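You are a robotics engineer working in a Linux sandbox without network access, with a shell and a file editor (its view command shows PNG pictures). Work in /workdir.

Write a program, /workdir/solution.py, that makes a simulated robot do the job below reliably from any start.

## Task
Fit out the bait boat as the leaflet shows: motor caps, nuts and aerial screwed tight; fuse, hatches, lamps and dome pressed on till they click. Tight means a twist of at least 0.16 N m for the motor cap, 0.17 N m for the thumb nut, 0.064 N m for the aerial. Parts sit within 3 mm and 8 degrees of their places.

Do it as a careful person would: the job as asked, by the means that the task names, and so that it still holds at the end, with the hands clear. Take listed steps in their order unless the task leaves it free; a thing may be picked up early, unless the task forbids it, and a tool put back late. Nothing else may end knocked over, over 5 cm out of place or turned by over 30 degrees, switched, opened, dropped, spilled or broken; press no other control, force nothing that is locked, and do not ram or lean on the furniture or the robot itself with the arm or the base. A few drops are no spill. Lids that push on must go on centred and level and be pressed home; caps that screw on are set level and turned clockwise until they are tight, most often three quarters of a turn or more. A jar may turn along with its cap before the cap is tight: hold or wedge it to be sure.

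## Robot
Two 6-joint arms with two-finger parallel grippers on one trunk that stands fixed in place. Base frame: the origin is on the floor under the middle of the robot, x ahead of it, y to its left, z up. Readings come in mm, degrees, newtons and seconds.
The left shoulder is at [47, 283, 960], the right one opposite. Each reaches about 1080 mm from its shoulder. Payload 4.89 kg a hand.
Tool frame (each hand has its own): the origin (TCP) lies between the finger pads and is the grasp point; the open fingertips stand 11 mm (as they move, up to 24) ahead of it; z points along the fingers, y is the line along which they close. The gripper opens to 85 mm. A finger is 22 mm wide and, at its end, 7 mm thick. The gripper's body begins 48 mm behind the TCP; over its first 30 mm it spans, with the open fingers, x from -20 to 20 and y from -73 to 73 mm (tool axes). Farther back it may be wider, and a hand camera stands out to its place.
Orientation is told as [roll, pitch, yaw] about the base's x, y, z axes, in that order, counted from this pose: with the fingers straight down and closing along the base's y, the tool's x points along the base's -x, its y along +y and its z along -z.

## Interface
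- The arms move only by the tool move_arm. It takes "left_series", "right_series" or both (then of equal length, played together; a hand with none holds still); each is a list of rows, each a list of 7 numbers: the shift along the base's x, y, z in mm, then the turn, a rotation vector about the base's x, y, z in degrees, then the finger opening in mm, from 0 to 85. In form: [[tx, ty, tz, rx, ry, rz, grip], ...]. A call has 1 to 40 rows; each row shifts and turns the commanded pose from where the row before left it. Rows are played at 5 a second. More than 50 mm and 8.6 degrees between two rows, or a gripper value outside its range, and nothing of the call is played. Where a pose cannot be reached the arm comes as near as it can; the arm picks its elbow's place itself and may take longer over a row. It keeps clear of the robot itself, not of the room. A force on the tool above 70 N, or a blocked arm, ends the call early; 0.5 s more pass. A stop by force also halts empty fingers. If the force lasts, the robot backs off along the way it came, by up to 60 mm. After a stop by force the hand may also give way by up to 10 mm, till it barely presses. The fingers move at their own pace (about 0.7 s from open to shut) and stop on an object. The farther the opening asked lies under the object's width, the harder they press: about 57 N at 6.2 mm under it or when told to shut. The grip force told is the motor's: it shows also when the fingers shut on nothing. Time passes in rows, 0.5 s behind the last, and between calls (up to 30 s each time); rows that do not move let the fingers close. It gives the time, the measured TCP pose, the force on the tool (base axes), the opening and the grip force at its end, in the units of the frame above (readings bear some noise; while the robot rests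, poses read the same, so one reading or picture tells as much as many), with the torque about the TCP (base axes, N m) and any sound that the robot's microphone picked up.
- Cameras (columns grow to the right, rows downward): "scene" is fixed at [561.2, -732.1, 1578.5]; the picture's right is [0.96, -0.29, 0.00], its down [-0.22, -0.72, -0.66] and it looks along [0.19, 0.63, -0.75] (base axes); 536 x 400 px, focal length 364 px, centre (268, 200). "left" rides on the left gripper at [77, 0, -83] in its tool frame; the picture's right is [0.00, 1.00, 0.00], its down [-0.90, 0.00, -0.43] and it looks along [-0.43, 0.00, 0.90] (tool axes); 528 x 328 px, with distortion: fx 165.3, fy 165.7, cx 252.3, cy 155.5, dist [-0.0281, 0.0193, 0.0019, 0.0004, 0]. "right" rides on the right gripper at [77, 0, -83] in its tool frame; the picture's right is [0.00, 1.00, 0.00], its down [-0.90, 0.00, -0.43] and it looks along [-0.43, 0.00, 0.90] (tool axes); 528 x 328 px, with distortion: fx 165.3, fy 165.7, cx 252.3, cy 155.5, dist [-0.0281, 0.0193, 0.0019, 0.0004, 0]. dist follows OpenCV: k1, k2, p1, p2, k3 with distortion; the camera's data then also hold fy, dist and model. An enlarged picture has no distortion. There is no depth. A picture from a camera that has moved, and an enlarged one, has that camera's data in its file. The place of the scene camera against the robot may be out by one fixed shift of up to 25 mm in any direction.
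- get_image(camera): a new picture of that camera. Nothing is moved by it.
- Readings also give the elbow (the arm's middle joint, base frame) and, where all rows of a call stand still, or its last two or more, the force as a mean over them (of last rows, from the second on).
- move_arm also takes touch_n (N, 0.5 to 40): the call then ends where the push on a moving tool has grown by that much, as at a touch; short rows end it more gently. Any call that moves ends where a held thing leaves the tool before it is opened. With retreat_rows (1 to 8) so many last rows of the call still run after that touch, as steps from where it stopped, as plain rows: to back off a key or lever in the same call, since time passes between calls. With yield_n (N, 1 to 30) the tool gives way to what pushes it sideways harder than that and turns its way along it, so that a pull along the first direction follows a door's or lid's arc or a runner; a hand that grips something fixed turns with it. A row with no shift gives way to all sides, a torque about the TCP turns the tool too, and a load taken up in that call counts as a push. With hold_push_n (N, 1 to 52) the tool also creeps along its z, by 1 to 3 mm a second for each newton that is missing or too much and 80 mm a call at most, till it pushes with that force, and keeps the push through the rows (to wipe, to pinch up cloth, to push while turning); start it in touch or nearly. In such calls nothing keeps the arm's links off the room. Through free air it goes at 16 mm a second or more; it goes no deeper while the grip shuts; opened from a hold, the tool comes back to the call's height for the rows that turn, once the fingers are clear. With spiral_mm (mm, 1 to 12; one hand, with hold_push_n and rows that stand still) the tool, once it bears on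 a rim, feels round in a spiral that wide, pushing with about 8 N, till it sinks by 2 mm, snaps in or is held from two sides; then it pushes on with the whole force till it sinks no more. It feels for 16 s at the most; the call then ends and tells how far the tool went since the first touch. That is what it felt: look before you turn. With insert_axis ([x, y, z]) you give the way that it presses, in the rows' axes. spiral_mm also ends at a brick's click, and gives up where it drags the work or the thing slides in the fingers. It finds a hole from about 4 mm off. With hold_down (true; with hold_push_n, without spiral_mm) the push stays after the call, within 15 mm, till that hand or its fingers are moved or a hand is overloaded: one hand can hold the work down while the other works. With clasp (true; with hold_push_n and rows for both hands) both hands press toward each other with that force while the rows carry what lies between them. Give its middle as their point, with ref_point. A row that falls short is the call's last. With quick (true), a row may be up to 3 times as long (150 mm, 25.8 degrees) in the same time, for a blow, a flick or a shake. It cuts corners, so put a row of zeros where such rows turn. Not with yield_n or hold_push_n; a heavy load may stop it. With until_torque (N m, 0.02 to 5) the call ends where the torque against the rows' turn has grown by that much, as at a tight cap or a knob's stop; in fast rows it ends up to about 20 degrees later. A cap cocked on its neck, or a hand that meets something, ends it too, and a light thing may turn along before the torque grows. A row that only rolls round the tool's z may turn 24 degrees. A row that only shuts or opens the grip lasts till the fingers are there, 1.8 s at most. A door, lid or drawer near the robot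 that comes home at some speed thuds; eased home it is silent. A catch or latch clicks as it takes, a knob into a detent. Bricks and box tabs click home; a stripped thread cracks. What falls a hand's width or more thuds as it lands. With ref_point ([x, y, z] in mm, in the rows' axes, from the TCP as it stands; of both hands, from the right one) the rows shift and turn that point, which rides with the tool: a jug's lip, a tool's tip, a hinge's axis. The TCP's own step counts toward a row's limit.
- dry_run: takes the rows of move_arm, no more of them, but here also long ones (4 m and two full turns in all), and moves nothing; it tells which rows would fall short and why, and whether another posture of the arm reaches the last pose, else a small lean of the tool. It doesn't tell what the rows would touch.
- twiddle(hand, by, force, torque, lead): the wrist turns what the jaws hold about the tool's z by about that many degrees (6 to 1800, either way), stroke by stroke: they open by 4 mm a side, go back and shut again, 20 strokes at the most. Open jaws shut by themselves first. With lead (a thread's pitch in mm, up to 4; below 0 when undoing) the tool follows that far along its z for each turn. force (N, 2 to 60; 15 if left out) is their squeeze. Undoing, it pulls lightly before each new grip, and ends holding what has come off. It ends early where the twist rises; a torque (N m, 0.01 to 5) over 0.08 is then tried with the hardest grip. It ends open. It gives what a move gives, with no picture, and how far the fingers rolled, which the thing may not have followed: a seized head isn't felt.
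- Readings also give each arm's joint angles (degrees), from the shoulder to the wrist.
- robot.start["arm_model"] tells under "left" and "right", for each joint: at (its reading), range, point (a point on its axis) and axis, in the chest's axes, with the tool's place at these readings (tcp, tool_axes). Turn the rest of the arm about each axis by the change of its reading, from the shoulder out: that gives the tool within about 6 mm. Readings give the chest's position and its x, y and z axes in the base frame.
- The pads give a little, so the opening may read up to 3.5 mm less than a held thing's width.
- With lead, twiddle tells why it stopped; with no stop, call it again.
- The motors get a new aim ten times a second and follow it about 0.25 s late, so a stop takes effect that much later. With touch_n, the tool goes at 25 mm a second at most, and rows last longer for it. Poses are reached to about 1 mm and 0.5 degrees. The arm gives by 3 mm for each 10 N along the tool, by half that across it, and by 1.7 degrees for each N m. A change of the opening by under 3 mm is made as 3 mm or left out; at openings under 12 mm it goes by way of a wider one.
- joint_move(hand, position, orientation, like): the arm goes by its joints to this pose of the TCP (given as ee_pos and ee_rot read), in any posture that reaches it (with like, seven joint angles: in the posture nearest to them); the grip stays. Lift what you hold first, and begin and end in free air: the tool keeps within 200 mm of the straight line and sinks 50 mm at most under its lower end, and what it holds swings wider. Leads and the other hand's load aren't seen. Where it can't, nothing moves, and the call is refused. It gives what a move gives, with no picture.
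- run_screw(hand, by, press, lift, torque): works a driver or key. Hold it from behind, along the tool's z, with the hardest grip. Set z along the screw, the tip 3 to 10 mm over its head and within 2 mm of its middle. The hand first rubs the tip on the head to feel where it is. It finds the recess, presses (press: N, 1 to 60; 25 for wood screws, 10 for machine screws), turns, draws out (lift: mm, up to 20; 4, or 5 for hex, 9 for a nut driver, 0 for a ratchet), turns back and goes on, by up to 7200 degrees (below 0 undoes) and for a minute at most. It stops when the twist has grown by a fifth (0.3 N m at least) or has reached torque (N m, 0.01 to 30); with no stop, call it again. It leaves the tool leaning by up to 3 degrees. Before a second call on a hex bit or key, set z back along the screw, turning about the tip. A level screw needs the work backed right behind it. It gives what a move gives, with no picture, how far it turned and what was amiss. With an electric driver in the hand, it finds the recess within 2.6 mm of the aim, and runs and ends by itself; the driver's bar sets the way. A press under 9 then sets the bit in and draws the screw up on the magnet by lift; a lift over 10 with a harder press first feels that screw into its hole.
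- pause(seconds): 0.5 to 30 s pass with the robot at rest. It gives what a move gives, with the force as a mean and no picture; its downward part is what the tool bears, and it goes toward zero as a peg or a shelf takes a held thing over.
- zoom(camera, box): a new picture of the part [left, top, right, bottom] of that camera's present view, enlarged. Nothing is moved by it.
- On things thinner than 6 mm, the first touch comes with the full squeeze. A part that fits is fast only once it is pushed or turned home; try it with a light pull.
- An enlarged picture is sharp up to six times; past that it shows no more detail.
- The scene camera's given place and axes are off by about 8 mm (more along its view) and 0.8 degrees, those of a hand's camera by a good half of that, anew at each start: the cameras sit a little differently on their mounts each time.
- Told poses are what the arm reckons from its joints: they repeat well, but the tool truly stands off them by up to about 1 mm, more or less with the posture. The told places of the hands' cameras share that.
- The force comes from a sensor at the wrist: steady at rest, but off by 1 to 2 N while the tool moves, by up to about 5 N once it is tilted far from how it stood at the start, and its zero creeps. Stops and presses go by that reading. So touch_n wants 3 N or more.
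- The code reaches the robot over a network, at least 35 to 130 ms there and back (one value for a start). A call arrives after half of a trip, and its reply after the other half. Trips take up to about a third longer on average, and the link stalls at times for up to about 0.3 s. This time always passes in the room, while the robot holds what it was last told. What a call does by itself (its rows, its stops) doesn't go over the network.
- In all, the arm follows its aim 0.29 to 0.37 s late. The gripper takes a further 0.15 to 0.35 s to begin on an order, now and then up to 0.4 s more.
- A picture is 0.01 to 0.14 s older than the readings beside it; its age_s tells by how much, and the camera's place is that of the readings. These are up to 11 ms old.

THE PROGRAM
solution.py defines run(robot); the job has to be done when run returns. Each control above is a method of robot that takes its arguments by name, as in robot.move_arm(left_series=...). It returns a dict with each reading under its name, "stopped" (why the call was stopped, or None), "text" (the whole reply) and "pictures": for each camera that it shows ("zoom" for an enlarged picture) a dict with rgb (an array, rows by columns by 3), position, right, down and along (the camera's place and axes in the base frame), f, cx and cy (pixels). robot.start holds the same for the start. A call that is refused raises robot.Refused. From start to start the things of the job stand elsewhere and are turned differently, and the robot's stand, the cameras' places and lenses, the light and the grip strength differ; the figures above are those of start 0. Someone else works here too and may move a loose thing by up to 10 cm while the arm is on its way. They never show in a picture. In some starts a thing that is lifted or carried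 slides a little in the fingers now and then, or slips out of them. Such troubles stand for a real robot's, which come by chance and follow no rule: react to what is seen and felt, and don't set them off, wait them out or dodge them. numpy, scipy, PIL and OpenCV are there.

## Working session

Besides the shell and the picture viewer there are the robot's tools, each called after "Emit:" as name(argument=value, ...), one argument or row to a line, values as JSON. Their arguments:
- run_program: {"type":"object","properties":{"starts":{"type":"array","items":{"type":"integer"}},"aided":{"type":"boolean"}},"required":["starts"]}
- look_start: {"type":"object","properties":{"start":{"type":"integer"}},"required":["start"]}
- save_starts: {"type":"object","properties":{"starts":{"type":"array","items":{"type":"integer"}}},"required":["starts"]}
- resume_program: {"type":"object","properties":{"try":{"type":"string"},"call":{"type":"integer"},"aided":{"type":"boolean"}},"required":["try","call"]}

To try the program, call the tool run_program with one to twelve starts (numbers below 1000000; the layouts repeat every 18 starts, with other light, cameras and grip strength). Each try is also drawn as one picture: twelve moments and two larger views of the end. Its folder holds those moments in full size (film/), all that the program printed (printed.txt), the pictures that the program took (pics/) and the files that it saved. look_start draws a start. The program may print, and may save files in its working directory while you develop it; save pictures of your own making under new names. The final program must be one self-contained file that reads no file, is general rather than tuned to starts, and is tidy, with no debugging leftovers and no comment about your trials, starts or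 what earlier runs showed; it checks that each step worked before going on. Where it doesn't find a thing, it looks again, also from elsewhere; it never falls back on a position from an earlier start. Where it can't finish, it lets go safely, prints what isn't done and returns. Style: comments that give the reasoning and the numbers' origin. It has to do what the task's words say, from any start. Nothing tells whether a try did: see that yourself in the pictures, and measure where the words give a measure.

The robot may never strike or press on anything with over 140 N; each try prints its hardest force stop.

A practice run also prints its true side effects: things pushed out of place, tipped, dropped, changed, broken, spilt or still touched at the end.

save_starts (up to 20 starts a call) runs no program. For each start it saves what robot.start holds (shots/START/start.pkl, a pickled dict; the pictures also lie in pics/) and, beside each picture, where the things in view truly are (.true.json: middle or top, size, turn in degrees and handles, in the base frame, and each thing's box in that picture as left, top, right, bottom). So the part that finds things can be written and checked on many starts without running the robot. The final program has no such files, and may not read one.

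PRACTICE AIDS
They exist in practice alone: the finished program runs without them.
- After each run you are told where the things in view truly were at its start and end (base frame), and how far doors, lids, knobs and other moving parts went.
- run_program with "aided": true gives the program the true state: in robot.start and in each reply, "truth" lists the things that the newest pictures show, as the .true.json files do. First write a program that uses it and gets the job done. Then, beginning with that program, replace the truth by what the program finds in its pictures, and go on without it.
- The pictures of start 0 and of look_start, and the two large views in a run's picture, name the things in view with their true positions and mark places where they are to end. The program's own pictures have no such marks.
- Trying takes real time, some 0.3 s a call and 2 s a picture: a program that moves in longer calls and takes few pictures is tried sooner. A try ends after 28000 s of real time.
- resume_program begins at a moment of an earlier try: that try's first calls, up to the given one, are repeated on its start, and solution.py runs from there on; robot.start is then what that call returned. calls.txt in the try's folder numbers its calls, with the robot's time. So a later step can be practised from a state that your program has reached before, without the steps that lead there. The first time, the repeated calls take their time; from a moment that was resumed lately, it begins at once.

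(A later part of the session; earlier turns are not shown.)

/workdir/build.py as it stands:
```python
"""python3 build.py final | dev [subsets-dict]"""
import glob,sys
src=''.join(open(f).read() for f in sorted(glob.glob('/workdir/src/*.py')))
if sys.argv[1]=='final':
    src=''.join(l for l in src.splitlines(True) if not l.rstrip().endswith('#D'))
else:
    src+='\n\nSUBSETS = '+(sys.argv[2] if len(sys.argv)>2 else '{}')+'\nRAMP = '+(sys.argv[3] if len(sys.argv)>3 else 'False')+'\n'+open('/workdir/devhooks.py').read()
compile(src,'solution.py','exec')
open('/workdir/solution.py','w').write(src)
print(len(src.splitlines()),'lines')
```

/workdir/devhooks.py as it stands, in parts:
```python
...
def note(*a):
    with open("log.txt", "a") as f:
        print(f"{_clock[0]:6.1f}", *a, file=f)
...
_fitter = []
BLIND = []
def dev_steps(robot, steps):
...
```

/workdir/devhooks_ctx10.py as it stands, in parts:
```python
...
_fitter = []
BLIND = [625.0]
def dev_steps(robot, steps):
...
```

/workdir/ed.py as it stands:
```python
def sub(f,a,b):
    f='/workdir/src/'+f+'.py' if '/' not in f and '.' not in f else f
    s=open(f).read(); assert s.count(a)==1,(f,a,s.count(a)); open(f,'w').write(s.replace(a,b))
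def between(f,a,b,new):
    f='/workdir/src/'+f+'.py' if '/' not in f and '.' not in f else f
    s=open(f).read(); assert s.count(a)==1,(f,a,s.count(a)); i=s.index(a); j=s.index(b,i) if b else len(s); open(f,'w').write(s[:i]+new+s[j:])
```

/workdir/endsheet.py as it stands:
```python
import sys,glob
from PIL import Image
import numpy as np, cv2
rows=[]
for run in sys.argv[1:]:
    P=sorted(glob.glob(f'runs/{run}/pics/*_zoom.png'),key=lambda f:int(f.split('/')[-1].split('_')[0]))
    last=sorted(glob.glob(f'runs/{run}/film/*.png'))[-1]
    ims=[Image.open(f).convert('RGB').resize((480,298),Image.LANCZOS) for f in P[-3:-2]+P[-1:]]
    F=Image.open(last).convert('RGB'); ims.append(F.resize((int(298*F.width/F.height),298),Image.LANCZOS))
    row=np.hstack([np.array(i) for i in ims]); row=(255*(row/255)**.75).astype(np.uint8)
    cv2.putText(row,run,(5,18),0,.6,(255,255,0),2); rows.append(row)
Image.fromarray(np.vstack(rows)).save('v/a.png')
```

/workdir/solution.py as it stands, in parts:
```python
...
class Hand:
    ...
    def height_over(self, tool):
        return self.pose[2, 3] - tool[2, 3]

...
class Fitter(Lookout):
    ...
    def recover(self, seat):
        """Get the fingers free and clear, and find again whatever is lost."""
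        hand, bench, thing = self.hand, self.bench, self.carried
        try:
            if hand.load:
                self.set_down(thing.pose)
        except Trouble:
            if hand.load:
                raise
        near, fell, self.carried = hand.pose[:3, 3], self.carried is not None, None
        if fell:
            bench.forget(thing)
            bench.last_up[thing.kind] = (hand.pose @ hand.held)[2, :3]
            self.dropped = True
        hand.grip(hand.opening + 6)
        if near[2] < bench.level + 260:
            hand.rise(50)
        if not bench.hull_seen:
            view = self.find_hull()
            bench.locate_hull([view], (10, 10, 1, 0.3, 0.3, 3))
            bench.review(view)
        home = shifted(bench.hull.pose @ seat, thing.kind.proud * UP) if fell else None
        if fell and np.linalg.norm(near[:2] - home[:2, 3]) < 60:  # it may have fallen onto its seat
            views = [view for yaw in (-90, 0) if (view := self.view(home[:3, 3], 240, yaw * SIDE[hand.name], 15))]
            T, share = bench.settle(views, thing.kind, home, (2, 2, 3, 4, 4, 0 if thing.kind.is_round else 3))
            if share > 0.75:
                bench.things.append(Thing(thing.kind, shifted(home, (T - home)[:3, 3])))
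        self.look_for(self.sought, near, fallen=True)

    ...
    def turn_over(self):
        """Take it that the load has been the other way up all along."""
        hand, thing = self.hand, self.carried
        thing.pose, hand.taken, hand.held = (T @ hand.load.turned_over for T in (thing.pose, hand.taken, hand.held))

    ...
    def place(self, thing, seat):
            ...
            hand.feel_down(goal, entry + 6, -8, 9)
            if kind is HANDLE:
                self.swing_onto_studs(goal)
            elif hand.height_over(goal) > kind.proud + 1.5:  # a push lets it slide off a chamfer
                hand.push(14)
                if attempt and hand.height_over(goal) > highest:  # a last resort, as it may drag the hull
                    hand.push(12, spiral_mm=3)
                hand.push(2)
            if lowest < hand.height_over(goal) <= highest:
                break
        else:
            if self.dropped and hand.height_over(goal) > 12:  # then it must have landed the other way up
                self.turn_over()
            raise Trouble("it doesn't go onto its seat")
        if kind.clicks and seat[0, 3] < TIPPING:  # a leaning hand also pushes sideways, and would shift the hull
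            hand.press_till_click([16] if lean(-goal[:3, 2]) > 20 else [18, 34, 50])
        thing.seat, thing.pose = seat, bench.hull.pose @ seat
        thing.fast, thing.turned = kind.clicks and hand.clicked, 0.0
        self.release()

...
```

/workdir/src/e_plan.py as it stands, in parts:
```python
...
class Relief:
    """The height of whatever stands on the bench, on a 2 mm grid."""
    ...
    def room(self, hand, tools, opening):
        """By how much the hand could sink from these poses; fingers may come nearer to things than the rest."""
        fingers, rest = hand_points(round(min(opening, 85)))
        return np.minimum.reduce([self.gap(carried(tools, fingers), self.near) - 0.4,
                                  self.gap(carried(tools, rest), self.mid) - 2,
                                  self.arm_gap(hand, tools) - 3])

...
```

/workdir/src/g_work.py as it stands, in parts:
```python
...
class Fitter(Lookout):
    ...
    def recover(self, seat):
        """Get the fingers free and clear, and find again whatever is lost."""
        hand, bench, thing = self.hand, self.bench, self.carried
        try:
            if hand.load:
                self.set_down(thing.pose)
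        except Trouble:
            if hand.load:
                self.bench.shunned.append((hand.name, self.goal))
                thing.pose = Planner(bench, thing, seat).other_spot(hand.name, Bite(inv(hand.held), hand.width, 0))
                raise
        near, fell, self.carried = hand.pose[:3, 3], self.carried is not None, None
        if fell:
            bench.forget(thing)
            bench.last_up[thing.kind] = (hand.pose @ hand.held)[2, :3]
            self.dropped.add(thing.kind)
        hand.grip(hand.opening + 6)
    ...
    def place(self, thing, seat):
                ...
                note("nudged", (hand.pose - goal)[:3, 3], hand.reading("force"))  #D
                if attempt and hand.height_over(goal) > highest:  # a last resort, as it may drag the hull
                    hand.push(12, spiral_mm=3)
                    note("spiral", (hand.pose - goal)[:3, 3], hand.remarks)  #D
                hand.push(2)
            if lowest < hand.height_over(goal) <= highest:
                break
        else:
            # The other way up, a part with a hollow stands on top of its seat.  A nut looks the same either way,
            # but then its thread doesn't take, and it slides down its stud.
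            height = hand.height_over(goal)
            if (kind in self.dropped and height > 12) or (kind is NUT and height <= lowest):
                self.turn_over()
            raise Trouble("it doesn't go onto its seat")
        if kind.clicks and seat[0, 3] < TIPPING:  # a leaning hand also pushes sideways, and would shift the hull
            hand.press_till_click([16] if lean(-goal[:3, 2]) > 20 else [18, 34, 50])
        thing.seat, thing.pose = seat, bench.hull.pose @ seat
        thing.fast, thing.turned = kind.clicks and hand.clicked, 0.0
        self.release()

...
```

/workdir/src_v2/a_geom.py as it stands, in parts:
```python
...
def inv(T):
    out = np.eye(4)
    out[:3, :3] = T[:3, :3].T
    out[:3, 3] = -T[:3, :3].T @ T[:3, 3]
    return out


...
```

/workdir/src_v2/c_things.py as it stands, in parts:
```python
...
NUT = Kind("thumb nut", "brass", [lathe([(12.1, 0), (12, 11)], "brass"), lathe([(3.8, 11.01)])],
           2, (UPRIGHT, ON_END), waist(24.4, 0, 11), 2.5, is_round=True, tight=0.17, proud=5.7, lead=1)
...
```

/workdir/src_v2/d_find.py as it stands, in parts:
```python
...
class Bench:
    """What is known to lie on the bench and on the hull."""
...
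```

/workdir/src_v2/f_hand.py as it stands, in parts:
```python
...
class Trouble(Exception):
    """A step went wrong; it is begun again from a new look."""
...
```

```bash
cd /workdir; cp devhooks.py devhooks_handle.py; python3 - <<'EOF'
s=open('/workdir/devhooks_ctx10.py').read().replace("BLIND = [625.0]","BLIND = []")
s+='''
_survey, _loose, _set_down, _recover = Fitter.survey, Bench.loose, Fitter.set_down, Fitter.recover
_state = dict(fail=False, failed=False)
def survey(self):
    _survey(self)
    for t in _loose(self.bench, NUT):
        t.pose = t.pose @ NUT.turned_over
def recover(self, seat):
    if self.hand.load is NUT and not _state["failed"] and int(self.hand.robot.start["left_ee_pos"][0] * 10) % 2:
        _state.update(fail=True, failed=True)
    _recover(self, seat)
def set_down(self, target):
    note("SET DOWN at", target[:3, 3], target[2, :3], "room", Relief(self.bench, but=self.carried).room(self.hand.name, (target @ inv(self.hand.held))[None], self.hand.opening))
    if _state["fail"]:
        _state["fail"] = False
        raise Trouble("injected")
    _set_down(self, target)
Fitter.survey, Fitter.recover, Fitter.set_down = survey, recover, set_down
Bench.loose = lambda self, kind: _loose(self, kind)[:1] if kind is NUT else _loose(self, kind)
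Fitter.screw = lambda self, thing: True
'''
open('/workdir/devhooks.py','w').write(s)
EOF
python3 build.py dev "{None:[12,13]}"; export OMP_NUM_THREADS=1; timeout 300 python3 mock.py 3 2>&1 | tail -5; grep "touched\|TROUBLE\|MOVE\|SET\|key" mockrun/log.txt | cut -c1-170
```

```text
2300 lines
thumb nut: it doesn't go onto its seat
The boat is fitted out.
sim 245 real 58 pictures 42
   0.0 key 550.0
 111.0 MOVE handle left cost 0.3 to seat lean 0 0 [587.55  16.49 778.26]
 130.1 touched [-0.04  0.01  0.29] [-0. -0. -0.] entry 20.0 [0. 0. 0.] True
 132.8 MOVE thumb nut right cost 30.9 to bench lean 45 45 [ 663.13 -204.51  746.26]
 151.3 SET DOWN at [576.23 124.51 752.86] [-1.  0.  0.] room [1.23]
 161.5 MOVE thumb nut right cost 15.2 to seat lean 30 60 [576.23 130.01 752.86]
 190.9 touched [-0.07 -0.04 -7.99] [-0. -0.  0.] entry 12.3 [0. 0. 0.] False
 195.6 touched [-0.08  0.04 -7.97] [ 0.  0. -0.] entry 12.3 [0. 0. 0.] False
 200.3 touched [-0.01  0.03 -8.05] [ 0.  0. -0.] entry 12.3 [0. 0. 0.] False
 200.3 TROUBLE thumb nut it doesn't go onto its seat
 200.3 SET DOWN at [576.31 135.9  752.86] [-1.  0. -0.] room [1.41]
 216.4 MOVE thumb nut right cost 15.9 to seat lean 30 60 [576.32 130.39 752.86]
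 235.7 touched [0.02 0.04 5.6 ] [ 0. -0. -0.] entry 12.3 [0. 0. 0.] True
```

Emit:
run_program(
  starts=[21600,1801,38,45],
  aided=true,
)

```text
start 21600: the program ran to its end; ended at 309 s after 125 calls; force stops 0; side effects: none; picture: runs/025_start21600/film.png
truly, at the start (base frame, mm): drive motor middle [648.0, 286.0, 767.0], turned -141.0 degrees; battery pack middle [773.0, 342.0, 766.0], turned 41.0 degrees; drive motor middle [873.0, 338.0, 767.0], turned 73.0 degrees; battery pack middle [797.0, 480.0, 766.0], turned -175.0 degrees; receiver middle [795.0, -440.0, 756.0], turned 87.0 degrees; bait hopper middle [637.0, -117.0, 768.0], turned 55.0 degrees; carry handle middle [643.0, 102.0, 777.0], turned -94.0 degrees; motor cap middle [698.0, 462.0, 754.0], turned 157.0 degrees; battery hatch middle [976.0, 375.0, 752.0], turned -163.0 degrees; thumb nut middle [695.0, -16.0, 745.0], turned -101.0 degrees; motor cap middle [626.0, 376.0, 754.0], turned -66.0 degrees; battery hatch middle [872.0, -344.0, 752.0], turned -14.0 degrees; thumb nut middle [668.0, -207.0, 745.0], turned 82.0 degrees; fuse middle [596.0, -240.0, 744.0], turned -172.0 degrees; bow hatch middle [896.0, -485.0, 753.0], turned 100.0 degrees; red lamp middle [984.0, -188.0, 751.0], turned -146.0 degrees
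truly, at the end (base frame, mm): drive motor middle [648.0, 286.0, 767.0], turned -141.0 degrees; battery pack middle [773.0, 342.0, 766.0], turned 41.0 degrees; drive motor middle [873.0, 338.0, 767.0], turned 73.0 degrees; battery pack middle [797.0, 480.0, 766.0], turned -175.0 degrees; receiver middle [795.0, -440.0, 756.0], turned 87.0 degrees; bait hopper middle [637.0, -117.0, 768.0], turned 55.0 degrees; carry handle middle [815.0, 25.0, 881.0], turned 90.0 degrees; motor cap middle [698.0, 462.0, 754.0], turned 157.0 degrees; battery hatch middle [976.0, 375.0, 752.0], turned -163.0 degrees; thumb nut middle [681.0, -57.0, 745.0], turned 74.0 degrees; motor cap middle [626.0, 376.0, 754.0], turned -66.0 degrees; battery hatch middle [872.0, -344.0, 752.0], turned -14.0 degrees; thumb nut middle [815.0, 127.0, 863.0], turned 30.0 degrees; fuse middle [596.0, -240.0, 744.0], turned -172.0 degrees; bow hatch middle [896.0, -485.0, 753.0], turned 100.0 degrees; red lamp middle [984.0, -188.0, 751.0], turned -146.0 degrees
thumb nut: the thumb nut slipped out of the fingers
thumb nut: it doesn't go onto its seat
The boat is fitted out.

start 1801: the program ran to its end; ended at 297 s after 111 calls; force stops 0; side effects: none; picture: runs/025_start1801/film.png
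truly, at the start (base frame, mm): drive motor middle [721.0, 270.0, 767.0], turned -104.0 degrees; battery pack middle [649.0, 253.0, 766.0], turned -93.0 degrees; drive motor middle [531.0, 382.0, 767.0], turned 22.0 degrees; battery pack middle [746.0, 425.0, 766.0], turned -7.0 degrees; receiver middle [729.0, -510.0, 756.0], turned 142.0 degrees; bait hopper middle [531.0, -231.0, 768.0], turned 90.0 degrees; carry handle middle [503.0, 40.0, 777.0], turned -89.0 degrees; motor cap middle [539.0, 260.0, 754.0], turned -109.0 degrees; battery hatch middle [904.0, 288.0, 752.0], turned -103.0 degrees; thumb nut middle [946.0, -285.0, 745.0], turned 78.0 degrees; motor cap middle [608.0, 355.0, 754.0], turned 16.0 degrees; battery hatch middle [830.0, -342.0, 752.0], turned -120.0 degrees; thumb nut middle [559.0, 35.0, 745.0], turned 65.0 degrees; fuse middle [497.0, -342.0, 744.0], turned -8.0 degrees; bow hatch middle [719.0, -410.0, 753.0], turned -90.0 degrees; red lamp middle [565.0, -114.0, 751.0], turned 99.0 degrees
truly, at the end (base frame, mm): drive motor middle [721.0, 270.0, 767.0], turned -104.0 degrees; battery pack middle [649.0, 253.0, 766.0], turned -93.0 degrees; drive motor middle [531.0, 382.0, 767.0], turned 22.0 degrees; battery pack middle [746.0, 425.0, 766.0], turned -7.0 degrees; receiver middle [729.0, -510.0, 756.0], turned 142.0 degrees; bait hopper middle [531.0, -231.0, 768.0], turned 90.0 degrees; carry handle middle [715.0, -24.0, 881.0], turned 90.0 degrees; motor cap middle [539.0, 260.0, 754.0], turned -109.0 degrees; battery hatch middle [904.0, 288.0, 752.0], turned -103.0 degrees; thumb nut middle [715.0, 77.0, 863.0], turned -75.0 degrees; motor cap middle [608.0, 355.0, 754.0], turned 16.0 degrees; battery hatch middle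 [830.0, -342.0, 752.0], turned -120.0 degrees; thumb nut middle [559.0, 35.0, 745.0], turned 65.0 degrees; fuse middle [497.0, -342.0, 744.0], turned -8.0 degrees; bow hatch middle [719.0, -410.0, 753.0], turned -90.0 degrees; red lamp middle [565.0, -114.0, 751.0], turned 99.0 degrees
thumb nut: it doesn't go onto its seat
thumb nut: injected
The boat is fitted out.

start 38: the program ran to its end; ended at 302 s after 114 calls; force stops 0; side effects: none; picture: runs/025_start38/film.png
truly, at the start (base frame, mm): drive motor middle [683.0, 476.0, 767.0], turned 72.0 degrees; battery pack middle [591.0, 288.0, 766.0], turned -111.0 degrees; drive motor middle [970.0, 233.0, 767.0], turned 113.0 degrees; battery pack middle [891.0, 168.0, 766.0], turned -66.0 degrees; receiver middle [692.0, -393.0, 756.0], turned 125.0 degrees; bait hopper middle [534.0, -263.0, 768.0], turned -114.0 degrees; carry handle middle [519.0, 14.0, 777.0], turned 91.0 degrees; motor cap middle [541.0, 192.0, 754.0], turned 156.0 degrees; battery hatch middle [844.0, 364.0, 752.0], turned 157.0 degrees; thumb nut middle [635.0, -248.0, 745.0], turned -55.0 degrees; motor cap middle [565.0, 451.0, 754.0], turned -101.0 degrees; battery hatch middle [793.0, -343.0, 752.0], turned 21.0 degrees; thumb nut middle [650.0, -310.0, 745.0], turned -86.0 degrees; fuse middle [601.0, -535.0, 744.0], turned 30.0 degrees; bow hatch middle [877.0, -218.0, 753.0], turned -100.0 degrees; red lamp middle [845.0, -422.0, 751.0], turned -23.0 degrees
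truly, at the end (base frame, mm): drive motor middle [683.0, 476.0, 767.0], turned 72.0 degrees; battery pack middle [591.0, 288.0, 766.0], turned -111.0 degrees; drive motor middle [970.0, 233.0, 767.0], turned 113.0 degrees; battery pack middle [891.0, 168.0, 766.0], turned -66.0 degrees; receiver middle [692.0, -393.0, 756.0], turned 125.0 degrees; bait hopper middle [534.0, -263.0, 768.0], turned -114.0 degrees; carry handle middle [714.0, -25.0, 881.0], turned -91.0 degrees; motor cap middle [541.0, 192.0, 754.0], turned 156.0 degrees; battery hatch middle [844.0, 364.0, 752.0], turned 157.0 degrees; thumb nut middle [715.0, 77.0, 863.0], turned -139.0 degrees; motor cap middle [565.0, 451.0, 754.0], turned -101.0 degrees; battery hatch middle [793.0, -343.0, 752.0], turned 21.0 degrees; thumb nut middle [650.0, -310.0, 745.0], turned -86.0 degrees; fuse middle [601.0, -535.0, 744.0], turned 30.0 degrees; bow hatch middle [877.0, -218.0, 753.0], turned -100.0 degrees; red lamp middle [845.0, -422.0, 751.0], turned -23.0 degrees
thumb nut: it doesn't go onto its seat
The boat is fitted out.

start 45: the program ran to its end; ended at 277 s after 106 calls; force stops 0; side effects: none; picture: runs/025_start45/film.png
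truly, at the start (base frame, mm): drive motor middle [782.0, 333.0, 767.0], turned -134.0 degrees; battery pack middle [739.0, 416.0, 766.0], turned 6.0 degrees; drive motor middle [553.0, 579.0, 767.0], turned 179.0 degrees; battery pack middle [644.0, 546.0, 766.0], turned -133.0 degrees; receiver middle [838.0, -322.0, 756.0], turned -102.0 degrees; bait hopper middle [506.0, -167.0, 768.0], turned 77.0 degrees; carry handle middle [506.0, 46.0, 777.0], turned 89.0 degrees; motor cap middle [638.0, 337.0, 754.0], turned -109.0 degrees; battery hatch middle [901.0, 163.0, 752.0], turned -129.0 degrees; thumb nut middle [551.0, -75.0, 745.0], turned 47.0 degrees; motor cap middle [562.0, 416.0, 754.0], turned -22.0 degrees; battery hatch middle [705.0, -274.0, 752.0], turned -121.0 degrees; thumb nut middle [514.0, -287.0, 745.0], turned 108.0 degrees; fuse middle [889.0, -144.0, 744.0], turned -175.0 degrees; bow hatch middle [628.0, -505.0, 753.0], turned 45.0 degrees; red lamp middle [887.0, -73.0, 751.0], turned 109.0 degrees
truly, at the end (base frame, mm): drive motor middle [782.0, 333.0, 767.0], turned -134.0 degrees; battery pack middle [739.0, 416.0, 766.0], turned 6.0 degrees; drive motor middle [553.0, 579.0, 767.0], turned 179.0 degrees; battery pack middle [644.0, 546.0, 766.0], turned -133.0 degrees; receiver middle [838.0, -322.0, 756.0], turned -102.0 degrees; bait hopper middle [506.0, -167.0, 768.0], turned 77.0 degrees; carry handle middle [715.0, 76.0, 881.0], turned -90.0 degrees; motor cap middle [638.0, 337.0, 754.0], turned -109.0 degrees; battery hatch middle [901.0, 163.0, 752.0], turned -129.0 degrees; thumb nut middle [551.0, -75.0, 745.0], turned 47.0 degrees; motor cap middle [562.0, 416.0, 754.0], turned -22.0 degrees; battery hatch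 middle [705.0, -274.0, 752.0], turned -121.0 degrees; thumb nut middle [715.0, 177.0, 863.0], turned 21.0 degrees; fuse middle [889.0, -144.0, 744.0], turned -175.0 degrees; bow hatch middle [628.0, -505.0, 753.0], turned 45.0 degrees; red lamp middle [887.0, -73.0, 751.0], turned 109.0 degrees
thumb nut: it doesn't go onto its seat
thumb nut: injected
The boat is fitted out.
```

```bash
cd /workdir; for r in 21600 1801 38 45; do echo == $r; grep "touched\|TROUBLE\|MOVE\|on seat\|heard\|SET\|set down\|found thumb\|nudged\|gripped\|swing" runs/025_start$r/log.txt | awk '$1>100' | cut -c1-170; done
```

```text
== 21600
 113.4 gripped 17.6 for 18 [-0.3 -0.6  2.2]
 125.0 touched [ 0.26 -0.42  0.29] [0.1  0.07 0.22] entry 20.0 [-0.9 -0.3  2.5] True
 129.6 on seat handle [-0.08  0.   -0.17] [ 0.01 -0.28 -0.48] 0.91
 129.6 MOVE thumb nut right cost 44.9 to bench lean 10 10 [695.28 -16.03 744.57]
 150.3 gripped 24.4 for 24.0 [-0.3  0.   0.8]
 150.3 SET DOWN at [674.55 128.56 750.08] [ 0.  0. -1.] room [1.48]
 152.4     heard: thud
 152.4 TROUBLE thumb nut the thumb nut slipped out of the fingers
 172.0 found thumb nut [680.78 -56.95 746.05] [ 0.07  0.03 -1.  ] [0.4  0.86 0.4  0.86 0.3  0.77]
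 172.0 MOVE thumb nut right cost 30.9 to bench lean 45 45 [ 667.08 -207.89  744.57]
 196.8 gripped 24.8 for 24.4 [1.5 1.3 1.3]
 196.8 SET DOWN at [624.55  88.05 751.17] [-1.  0.  0.] room [1.01]
 207.3 set down [ 0.61 -0.46 -0.07] stopped in row 10 (right hand): the force on the tool changed by as much as was asked; the commanded pose now lies on the row's line, 
 209.7 MOVE thumb nut right cost 15.2 to seat lean 30 60 [624.55  93.56 751.17]
 224.7 gripped 24.0 for 24.4 [-0.2  0.4  0.4]
 239.9 touched [-0.04 -0.58  0.28] [-0.04 -0.19 -0.05] entry 12.3 [1.6 1.3 2.5] True
 246.7 touched [-0.43 -0.55  0.3 ] [ 0.03 -0.11  0.42] entry 12.3 [1.5 1.5 2.5] True
 253.3 touched [0.17 0.41 0.28] [ 0.06 -0.06 -0.05] entry 12.3 [1.4 2.4 1.9] True
 253.3 TROUBLE thumb nut it doesn't go onto its seat
 253.3 SET DOWN at [627.45  96.77 751.18] [-1.    0.01 -0.  ] room [0.19]
 267.2 set down [-0.41 -0.05  1.12] stopped in row 10 (right hand): the force on the tool changed by as much as was asked; the commanded pose now lies on the row's line, 
 271.8 MOVE thumb nut right cost 15.5 to seat lean 30 60 [627.41  91.26 751.17]
 286.7 gripped 24.0 for 24.4 [0.3 0.9 1.7]
 297.2 touched [0.2  0.51 6.12] [ 0.05 -0.2  -0.26] entry 12.3 [1.7 2.3 2.1] True
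 302.6 on seat thumb nut [-0.11 -0.14  0.51] [0.27 0.14 0.  ] 0.95
== 1801
 119.6 gripped 17.6 for 18 [-0.3 -0.1  0.5]
 131.0 touched [-0.13  1.29 14.91] [-0.06  0.05 -0.36] entry 20.0 [ 0.   3.4 -1.7] True
 133.0 swing [-0.23  1.39 14.61] [-0.05 -0.15 -0.25] [-1.6  5.8  6.2] [-0.53  0.1  -0.08]
 138.8 swing [-0.63  1.49 14.11] [-0.06  0.05 -0.56] [-2.5  4.3  5.5] [-0.29  0.06 -0.15]
 144.6 swing [-1.03 -0.01  2.91] [ 0.74  0.16 -0.66] [-3.4  1.1  3.8] [ 0.24  0.16 -0.32]
 157.2 on seat handle [ 0.21  0.51 -0.31] [ 0.16 -0.39  0.21] 0.96
 157.2 MOVE thumb nut right cost 30.8 to bench lean 45 45 [ 946.71 -284.54  747.52]
 176.8 gripped 24.0 for 24.4 [-2.  -0.3 -0.3]
 176.8 SET DOWN at [525.84  74.77 754.11] [-1.  0.  0.] room [1.94]
 189.6 set down [ 0.52 -0.49  1.11] stopped in row 11 (right hand): the force on the tool changed by as much as was asked; the commanded pose now lies on the row's line, 
 192.3 MOVE thumb nut right cost 15.2 to seat lean 30 60 [525.84  80.27 754.11]
 213.3 gripped 24.0 for 24.4 [0.9 0.2 1.1]
 228.6 touched [ 0.25 -0.61 -1.02] [-0.17 -0.32 -0.15] entry 12.3 [ 1.7 -0.6  3.6] True
 235.6 touched [ 0.29 -0.63 -1.  ] [-0.1   0.19 -0.09] entry 12.3 [ 1.1 -0.5  3.5] True
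 242.2 touched [ 0.27 -0.36 -1.14] [-0.08 -0.4   0.02] entry 12.3 [ 1.4 -0.7  3.1] True
 242.2 TROUBLE thumb nut it doesn't go onto its seat
 242.2 SET DOWN at [527.12  86.21 754.15] [-1.  0. -0.] room [2.1]
 242.2 TROUBLE thumb nut injected
 242.2 SET DOWN at [525.5   75.14 754.11] [-1.  0. -0.] room [2.06]
 252.0 set down [ 0.   -0.01  0.37] stopped in row 11 (right hand): the force on the tool changed by as much as was asked; the commanded pose now lies on the row's line, 
 257.3 MOVE thumb nut right cost 15.3 to seat lean 30 60 [525.54  80.64 754.09]
 272.6 gripped 24.0 for 24.4 [1.3 0.  0.8]
 284.6 touched [-0.72  0.19  6.36] [ 0.04 -0.17  0.11] entry 12.3 [ 1.8 -0.1  3.2] True
 290.9 on seat thumb nut [-0.28 -0.12  1.1 ] [0.43 0.23 0.  ] 0.99
== 38
 118.1 gripped 17.6 for 18 [ 0.5 -0.8  0.3]
 129.3 touched [ 0.66  0.52 18.06] [ 0.05 -0.07  0.41] entry 20.0 [0.2 2.8 0.1] True
 131.3 swing [ 0.56  0.72 17.86] [-0.06 -0.27  0.41] [-0.2  3.8  6. ] [-0.1   0.01  0.05]
 137.1 swing [-0.04  1.32 17.06] [-0.15 -0.06 -0.19] [-0.6  4.1  4.8] [-0.33  0.18 -0.08]
 142.8 swing [ 0.06  1.62 16.56] [-0.15 -0.06 -0.29] [0.  5.4 5.2] [-0.41  0.16 -0.15]
 155.2 on seat handle [ 0.32  0.46 -0.66] [ 0.06 -0.43 -0.13] 0.96
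 155.2 MOVE thumb nut right cost 32.9 to bench lean 30 60 [ 635.8  -247.18  747.25]
 181.6 gripped 24.4 for 24.4 [0.4 0.  2.5]
 181.6 SET DOWN at [523.84 -89.88 753.85] [-1.  0.  0.] room [1.84]
 191.1 set down [-0.16 -0.27 -1.16] stopped in row 11 (right hand): the force on the tool changed by as much as was asked; the commanded pose now lies on the row's line, 
 193.5 MOVE thumb nut right cost 15.3 to seat lean 30 60 [523.84 -95.39 753.85]
 213.0 gripped 24.4 for 24.4 [-0.3  0.1  1.1]
 223.5 touched [-0.71  0.58  0.6 ] [-0.12  0.02  0.11] entry 12.3 [2.3 0.4 1.7] True
 229.8 touched [-0.41  0.74  0.64] [-0.35 -0.29  0.26] entry 12.3 [2.2 0.3 2.5] True
 235.6 touched [ 0.54 -0.7  12.22] [ 0.08 -0.2  -0.28] entry 12.3 [ 0.9 -0.2  1.8] True
 237.5 nudged [ 0.54 -0.7  12.22] [-1.7  1.4 13.5]
 245.4 TROUBLE thumb nut it doesn't go onto its seat
 245.4 SET DOWN at [ 523.71 -102.58  753.83] [-1.  0.  0.] room [0.2]
 254.2 set down [-0.08 -0.12 -0.24] stopped in row 10 (right hand): the force on the tool changed by as much as was asked; the commanded pose now lies on the row's line, 
 259.0 MOVE thumb nut right cost 15.1 to seat lean 30 60 [523.85 -97.08 753.84]
 274.0 gripped 24.4 for 24.4 [0.2 0.6 0.3]
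 289.6 touched [-0.54 -0.04  6.14] [ 0.07 -0.33  0.16] entry 12.3 [2.2 0.7 1.4] True
 294.1 on seat thumb nut [-0.02 -0.13  0.22] [ 0.2   0.17 -0.  ] 0.98
== 45
 117.5 gripped 17.6 for 18 [-0.1  0.2  0.4]
 129.4 touched [0.01 0.2  0.21] [ 0.33 -0.01  0.26] entry 20.0 [-0.6  0.1  1.6] True
 134.5 on seat handle [ 0.03  0.59 -0.47] [ 0.13 -0.3   0.3 ] 0.96
 134.5 MOVE thumb nut right cost 30.8 to bench lean 45 45 [ 514.05 -286.04  746.16]
 155.6 gripped 24.8 for 24.4 [-1.6  3.9  3.1]
 155.6 SET DOWN at [524.56 174.56 752.76] [-1.  0.  0.] room [0.77]
 167.2 set down [0.28 0.53 1.39] stopped in row 11 (right hand): the force on the tool changed by as much as was asked; the commanded pose now lies on the row's line, as 
 169.8 MOVE thumb nut right cost 15.2 to seat lean 30 60 [524.56 180.06 752.76]
 190.4 gripped 24.4 for 24.4 [-0.1 -1.  -0.4]
 206.4 touched [ 0.35 -0.22  0.18] [ 0.02 -0.06 -0.26] entry 12.3 [-3.5  0.2 -1.6] True
 214.0 touched [-0.31  0.42  0.  ] [-0.04 -0.29 -0.17] entry 12.3 [-3.1  0.1 -1.5] True
 221.4 touched [ 0.34 -0.16  0.11] [-0.25 -0.12 -0.32] entry 12.3 [-3.  -0.1 -1.1] True
 221.4 TROUBLE thumb nut it doesn't go onto its seat
 221.4 SET DOWN at [523.64 186.69 752.82] [-1.    0.   -0.01] room [0.59]
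 221.4 TROUBLE thumb nut injected
 221.4 SET DOWN at [524.58 175.01 752.76] [-1.    0.   -0.01] room [0.54]
 232.2 set down [ 0.52 -0.41  1.24] stopped in row 11 (right hand): the force on the tool changed by as much as was asked; the commanded pose now lies on the row's line, 
 237.3 MOVE thumb nut right cost 16.0 to seat lean 30 60 [524.59 180.51 752.73]
 253.1 gripped 24.4 for 24.4 [-0.3 -1.6 -1. ]
 264.6 touched [ 0.34 -0.16  5.97] [-0.07 -0.39  0.15] entry 12.3 [-3.3  0.2 -1.6] True
 270.2 on seat thumb nut [-0.29 -0.04  0.83] [0.33 0.26 0.  ] 0.99
```

```bash
cd /workdir; cat > e23.py <<'EOF'
from ed import *
sub('g_work','''            # The other way up, a part with a hollow stands on top of its seat.  A nut looks the same either way,
            # but then its thread doesn't take, and it slides down its stud.
            height = hand.height_over(goal)
            if (kind in self.dropped and height > 12) or (kind is NUT and height <= lowest):
                self.turn_over()
''','''            if kind in self.dropped and hand.height_over(goal) > 12:  # then it must have landed the other way up
                self.turn_over()
''')
sub('g_work','''            if lowest < hand.height_over(goal) <= highest:
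                break
''','''            if lowest < hand.height_over(goal) <= highest:
                break
            # A nut looks the same upside down, but then its thread doesn't take and it slides down the stud.
            if kind is NUT and hand.height_over(goal) <= lowest:
                self.turn_over()
                raise Trouble("it is the other way up")
''')
sub('g_work','self.bench.shunned.append((hand.name, self.goal))','bench.shunned.append((hand.name, self.goal))')
sub('g_work','''            if hand.load:
                bench.shunned.append''','''            if hand.load:  # the way back is blocked, so the next attempt takes it elsewhere
                bench.shunned.append''')
EOF
python3 e23.py; export OMP_NUM_THREADS=1; python3 build.py dev "{None:[12,13]}"; timeout 200 python3 mock.py 3 2>&1 | tail -4; python3 build.py final; awk 'length>120' solution.py; diff final_v2.py solution.py; timeout 380 python3 mock.py 6 slip=2,16 2>&1 | tail
```

```text
2301 lines
thumb nut: it is the other way up
The boat is fitted out.
sim 236 real 42 pictures 38
2197 lines
1293a1294,1298
>     def other_spot(self, hand, bite):
>         """Where the part, held with this bite, can be set down if the way to its old place is blocked."""
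>         moves = list(self.by_bench(self.as_it_lies, [Move(0, hand, bite, None, None, False)]))
>         return moves[0].target if moves else self.thing.pose
> 
1757c1762,1764
<     dropped = False  # whether the present step's part has fallen
---
>     def __init__(self, robot):
>         super().__init__(robot)
>         self.dropped = set()  # the kinds of which one has fallen, and so may lie the other way up
1763c1770
<         self.bench.shunned, self.dropped = [], False
---
>         self.bench.shunned = []
1830c1837,1839
<             if hand.load:
---
>             if hand.load:  # the way back is blocked, so the next attempt takes it elsewhere
>                 bench.shunned.append((hand.name, self.goal))
>                 thing.pose = Planner(bench, thing, seat).other_spot(hand.name, Bite(inv(hand.held), hand.width, 0))
1836c1845
<             self.dropped = True
---
>             self.dropped.add(thing.kind)
1909a1919
>         thing.pose = hand.pose @ hand.taken  # with a round part's turn, so it can be put back from the same side
1953c1963
<         if self.dropped and share < 0.75:
---
>         if hand.load in self.dropped and share < 0.75:
2033a2044,2047
>             # A nut looks the same upside down, but then its thread doesn't take and it slides down the stud.
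>             if kind is NUT and hand.height_over(goal) <= lowest:
>                 self.turn_over()
>                 raise Trouble("it is the other way up")
2035c2049
<             if self.dropped and hand.height_over(goal) > 12:  # then it must have landed the other way up
---
>             if kind in self.dropped and hand.height_over(goal) > 12:  # then it must have landed the other way up
motor: the motor slipped out of the fingers
thumb nut: the thumb nut slipped out of the fingers
thumb nut: it has landed the other way up
thumb nut: it is the other way up
The boat is fitted out.
sim 1166 real 140 pictures 146
```

```bash
cd /workdir; cp solution.py final_v3.py; rm -rf src_v3; cp -r src src_v3; grep -c "#D\|note(\|open(" solution.py; python3 endsheet.py 024_start16207 024_start18014 024_start19816 024_start21600
```

```text
0
```

View /workdir/v/a.png

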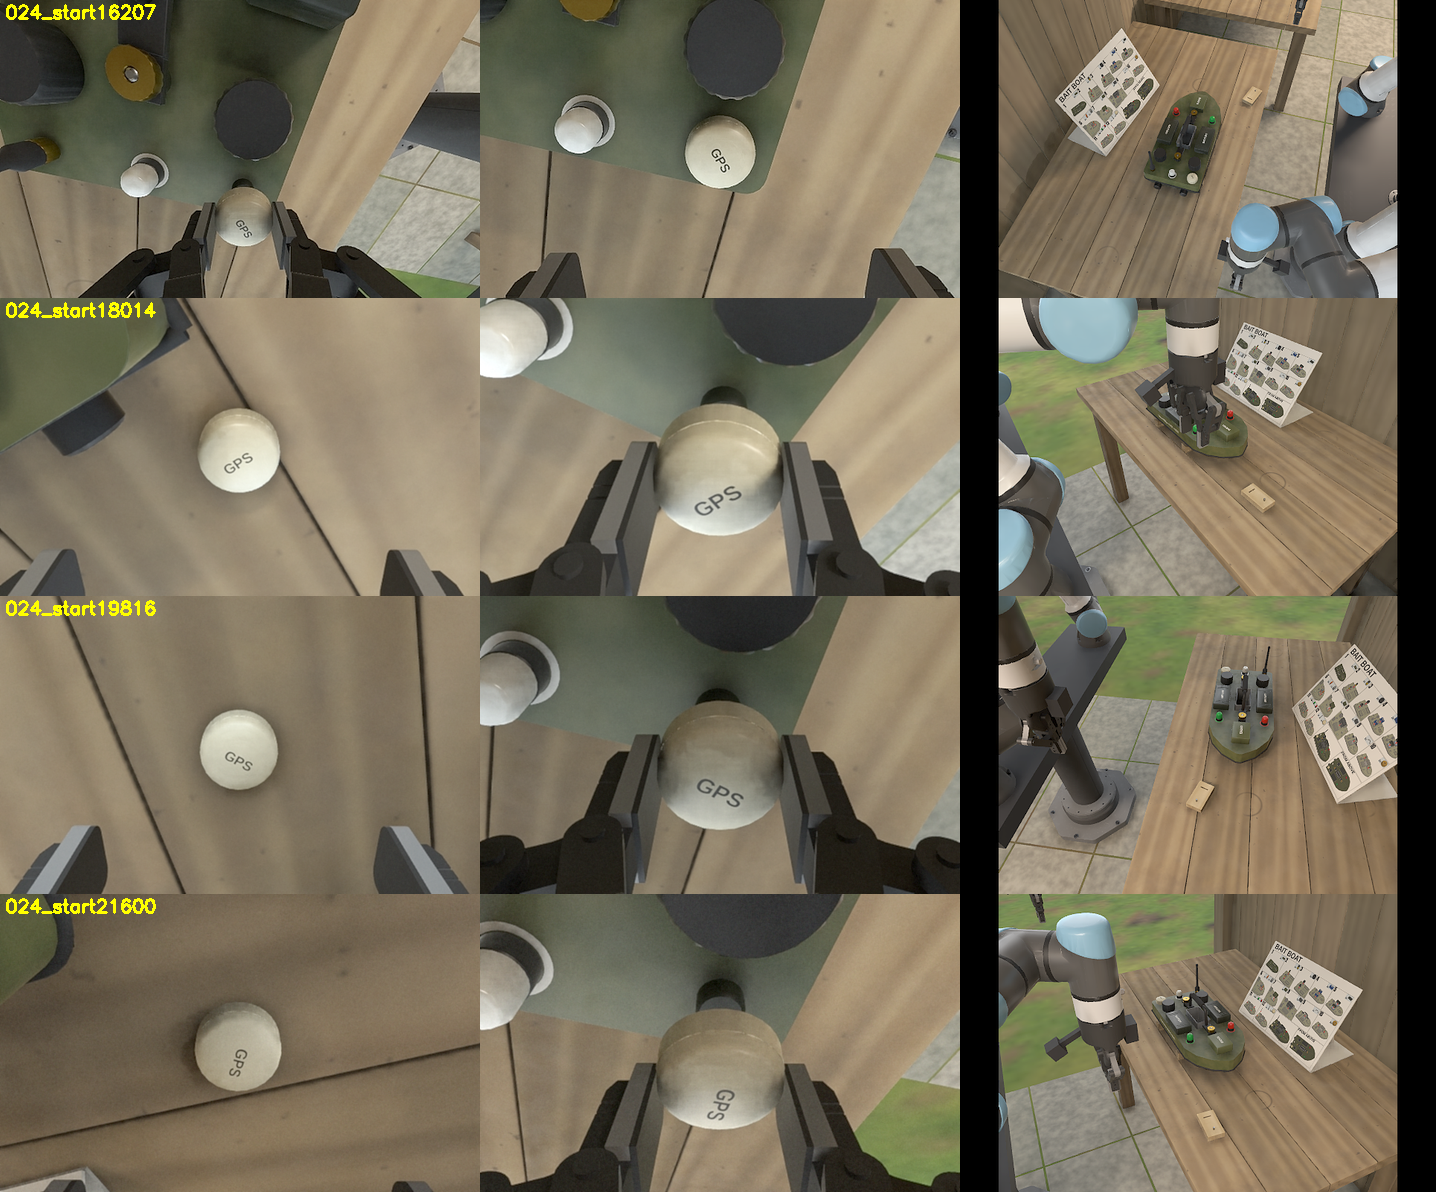

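Emit:
run_program(
  starts=[23412,25206,27010,28811],
)

```text
start 23412: the program ran to its end; ended at 1489 s after 608 calls; force stops 0; side effects: none; picture: runs/026_start23412/film.png
truly, at the start (base frame, mm): drive motor middle [677.0, 505.0, 767.0], turned 90.0 degrees; battery pack middle [572.0, 474.0, 766.0], turned -78.0 degrees; drive motor middle [562.0, 274.0, 767.0], turned -164.0 degrees; battery pack middle [674.0, 374.0, 766.0], turned -74.0 degrees; receiver middle [526.0, -524.0, 756.0], turned 89.0 degrees; bait hopper middle [520.0, -108.0, 768.0], turned -83.0 degrees; carry handle middle [546.0, 73.0, 777.0], turned -100.0 degrees; motor cap middle [557.0, 360.0, 754.0], turned 0.0 degrees; battery hatch middle [918.0, 340.0, 752.0], turned -14.0 degrees; thumb nut middle [515.0, -251.0, 745.0], turned -41.0 degrees; motor cap middle [778.0, 316.0, 754.0], turned -41.0 degrees; battery hatch middle [900.0, -85.0, 752.0], turned 87.0 degrees; thumb nut middle [726.0, -313.0, 745.0], turned -71.0 degrees; fuse middle [505.0, -197.0, 744.0], turned 101.0 degrees; bow hatch middle [830.0, -368.0, 753.0], turned -177.0 degrees; red lamp middle [576.0, -209.0, 751.0], turned -39.0 degrees
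truly, at the end (base frame, mm): drive motor middle [648.0, 135.0, 829.0], turned -75.0 degrees; battery pack middle [788.0, 24.0, 826.0], turned -90.0 degrees; drive motor middle [780.0, 135.0, 829.0], turned 16.0 degrees; battery pack middle [642.0, 26.0, 826.0], turned 90.0 degrees; bait hopper middle [715.0, 26.0, 826.0], turned 89.0 degrees; carry handle middle [715.0, 25.0, 881.0], turned 90.0 degrees; motor cap middle [781.0, 135.0, 847.0], turned -13.0 degrees; battery hatch middle [787.0, 24.0, 845.0], turned 90.0 degrees; thumb nut middle [714.0, -77.0, 857.0], turned -130.0 degrees; motor cap middle [649.0, 135.0, 847.0], turned -7.0 degrees; battery hatch middle [641.0, 25.0, 845.0], turned 90.0 degrees; thumb nut middle [715.0, 127.0, 857.0], turned 140.0 degrees; fuse middle [714.0, -159.0, 836.0], turned 90.0 degrees; bow hatch middle [713.0, -140.0, 845.0], turned 90.0 degrees; red lamp middle [788.0, -76.0, 847.0], turned -108.0 degrees; green lamp middle [640.0, -75.0, 847.0], turned 120.0 degrees
The boat is fitted out.

start 25206: the program ran to its end; ended at 1524 s after 631 calls; force stops 0; side effects: none; picture: runs/026_start25206/film.png
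truly, at the start (base frame, mm): drive motor middle [713.0, 267.0, 767.0], turned 14.0 degrees; battery pack middle [511.0, 537.0, 766.0], turned -83.0 degrees; drive motor middle [627.0, 287.0, 767.0], turned 104.0 degrees; battery pack middle [748.0, 421.0, 766.0], turned 109.0 degrees; receiver middle [824.0, -211.0, 756.0], turned 53.0 degrees; bait hopper middle [489.0, -138.0, 768.0], turned -84.0 degrees; carry handle middle [495.0, 61.0, 777.0], turned -100.0 degrees; motor cap middle [465.0, 252.0, 754.0], turned 59.0 degrees; battery hatch middle [830.0, 151.0, 752.0], turned 83.0 degrees; thumb nut middle [596.0, -391.0, 745.0], turned 65.0 degrees; motor cap middle [548.0, 438.0, 754.0], turned 5.0 degrees; battery hatch middle [715.0, -330.0, 752.0], turned -90.0 degrees; thumb nut middle [521.0, -250.0, 745.0], turned 29.0 degrees; fuse middle [554.0, -503.0, 744.0], turned 13.0 degrees; bow hatch middle [630.0, -291.0, 753.0], turned -14.0 degrees; red lamp middle [842.0, -386.0, 751.0], turned -147.0 degrees
truly, at the end (base frame, mm): drive motor middle [730.0, 136.0, 829.0], turned 14.0 degrees; battery pack middle [738.0, 26.0, 826.0], turned 90.0 degrees; drive motor middle [598.0, 136.0, 829.0], turned -49.0 degrees; battery pack middle [592.0, 24.0, 826.0], turned -90.0 degrees; receiver middle [665.0, -127.0, 836.0], turned -90.0 degrees; bait hopper middle [664.0, 26.0, 826.0], turned 90.0 degrees; carry handle middle [664.0, 26.0, 881.0], turned -89.0 degrees; motor cap middle [598.0, 135.0, 847.0], turned 107.0 degrees; battery hatch middle [591.0, 25.0, 845.0], turned 90.0 degrees; thumb nut middle [664.0, 127.0, 857.0], turned -81.0 degrees; motor cap middle [730.0, 136.0, 847.0], turned -101.0 degrees; battery hatch middle [737.0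, 26.0, 845.0], turned -90.0 degrees; thumb nut middle [665.0, -77.0, 857.0], turned -45.0 degrees; bow hatch middle [665.0, -140.0, 845.0], turned -90.0 degrees; red lamp middle [739.0, -74.0, 847.0], turned -105.0 degrees; green lamp middle [591.0, -75.0, 847.0], turned -179.0 degrees
motor: the fingers didn't close on it as they should
motor: it isn't where it was seen
The boat is fitted out.

start 27010: the program ran to its end; ended at 2608 s after 674 calls; force stops 0; side effects: none; picture: runs/026_start27010/film.png
truly, at the start (base frame, mm): drive motor middle [670.0, 502.0, 767.0], turned -58.0 degrees; battery pack middle [826.0, 588.0, 766.0], turned 159.0 degrees; drive motor middle [671.0, 377.0, 767.0], turned 136.0 degrees; battery pack middle [982.0, 264.0, 766.0], turned -2.0 degrees; receiver middle [994.0, -58.0, 756.0], turned 56.0 degrees; bait hopper middle [643.0, -87.0, 768.0], turned -83.0 degrees; carry handle middle [654.0, 162.0, 777.0], turned -98.0 degrees; motor cap middle [753.0, 431.0, 754.0], turned -7.0 degrees; battery hatch middle [949.0, 498.0, 752.0], turned 39.0 degrees; thumb nut middle [710.0, -482.0, 745.0], turned 144.0 degrees; motor cap middle [824.0, 382.0, 754.0], turned -13.0 degrees; battery hatch middle [913.0, -380.0, 752.0], turned 106.0 degrees; thumb nut middle [629.0, -194.0, 745.0], turned -164.0 degrees; fuse middle [694.0, -407.0, 744.0], turned 20.0 degrees; bow hatch middle [724.0, -289.0, 753.0], turned -110.0 degrees; red lamp middle [842.0, -257.0, 751.0], turned -165.0 degrees
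truly, at the end (base frame, mm): drive motor middle [883.0, 185.0, 829.0], turned 62.0 degrees; battery pack middle [888.0, 74.0, 826.0], turned 90.0 degrees; drive motor middle [749.0, 185.0, 829.0], turned 134.0 degrees; battery pack middle [743.0, 75.0, 826.0], turned -90.0 degrees; receiver middle [814.0, -78.0, 836.0], turned 89.0 degrees; bait hopper middle [815.0, 76.0, 826.0], turned 88.0 degrees; carry handle middle [688.0, 144.0, 779.0], turned -90.0 degrees; motor cap middle [882.0, 184.0, 847.0], turned -121.0 degrees; battery hatch middle [888.0, 74.0, 845.0], turned 90.0 degrees; thumb nut middle [710.0, -482.0, 745.0], turned 144.0 degrees; motor cap middle [750.0, 185.0, 847.0], turned 23.0 degrees; battery hatch middle [742.0, 75.0, 845.0], turned -90.0 degrees; thumb nut middle [629.0, -194.0, 745.0], turned -164.0 degrees; fuse middle [815.0, -109.0, 837.0], turned -90.0 degrees; bow hatch middle [814.0, -90.0, 845.0], turned 90.0 degrees; red lamp middle [842.0, -257.0, 751.0], turned -165.0 degrees
motor: the motor slipped out of the fingers
battery: it isn't where it was seen
battery: the battery slipped out of the fingers
battery: it isn't where it was seen
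battery: it isn't where it was seen
battery: the fingers didn't close on it as they should
battery: the fingers didn't close on it as they should
handle: the handle slipped out of the fingers
Stopped: the handle is nowhere to be seen.  Not fitted: handle, thumb nut, thumb nut, white lamp, green lamp, red lamp, aerial, dome.

start 28811: the program ran to its end; ended at 1559 s after 638 calls; force stops 0; side effects: none; picture: runs/026_start28811/film.png
truly, at the start (base frame, mm): drive motor middle [884.0, 167.0, 767.0], turned -151.0 degrees; battery pack middle [491.0, 149.0, 766.0], turned 42.0 degrees; drive motor middle [758.0, 214.0, 767.0], turned 180.0 degrees; battery pack middle [778.0, 292.0, 766.0], turned 146.0 degrees; receiver middle [545.0, -399.0, 756.0], turned 5.0 degrees; bait hopper middle [512.0, -207.0, 768.0], turned -97.0 degrees; carry handle middle [506.0, -25.0, 777.0], turned 93.0 degrees; motor cap middle [464.0, 274.0, 754.0], turned 58.0 degrees; battery hatch middle [834.0, 63.0, 752.0], turned 96.0 degrees; thumb nut middle [580.0, -293.0, 745.0], turned -44.0 degrees; motor cap middle [680.0, 302.0, 754.0], turned -23.0 degrees; battery hatch middle [800.0, -431.0, 752.0], turned 86.0 degrees; thumb nut middle [476.0, -397.0, 745.0], turned -56.0 degrees; fuse middle [681.0, -578.0, 744.0], turned 46.0 degrees; bow hatch middle [449.0, -567.0, 753.0], turned 78.0 degrees; red lamp middle [844.0, -261.0, 751.0], turned 143.0 degrees
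truly, at the end (base frame, mm): drive motor middle [600.0, 35.0, 829.0], turned -62.0 degrees; battery pack middle [593.0, -75.0, 826.0], turned -90.0 degrees; drive motor middle [732.0, 34.0, 829.0], turned -121.0 degrees; battery pack middle [739.0, -77.0, 826.0], turned 90.0 degrees; receiver middle [664.0, -227.0, 836.0], turned -90.0 degrees; bait hopper middle [664.0, -74.0, 826.0], turned 90.0 degrees; carry handle middle [665.0, -76.0, 881.0], turned 90.0 degrees; motor cap middle [600.0, 35.0, 847.0], turned -30.0 degrees; battery hatch middle [592.0, -75.0, 845.0], turned -91.0 degrees; thumb nut middle [664.0, -177.0, 857.0], turned -169.0 degrees; motor cap middle [732.0, 34.0, 847.0], turned -81.0 degrees; battery hatch middle [738.0, -76.0, 845.0], turned -90.0 degrees; thumb nut middle [666.0, 27.0, 857.0], turned 173.0 degrees; fuse middle [664.0, -259.0, 836.0], turned 90.0 degrees; bow hatch middle [664.0, -240.0, 845.0], turned -91.0 degrees; red lamp middle [738.0, -176.0, 847.0], turned 64.0 degrees
hopper: the fingers didn't close on it as they should
hopper: the fingers didn't close on it as they should
The boat is fitted out.
```

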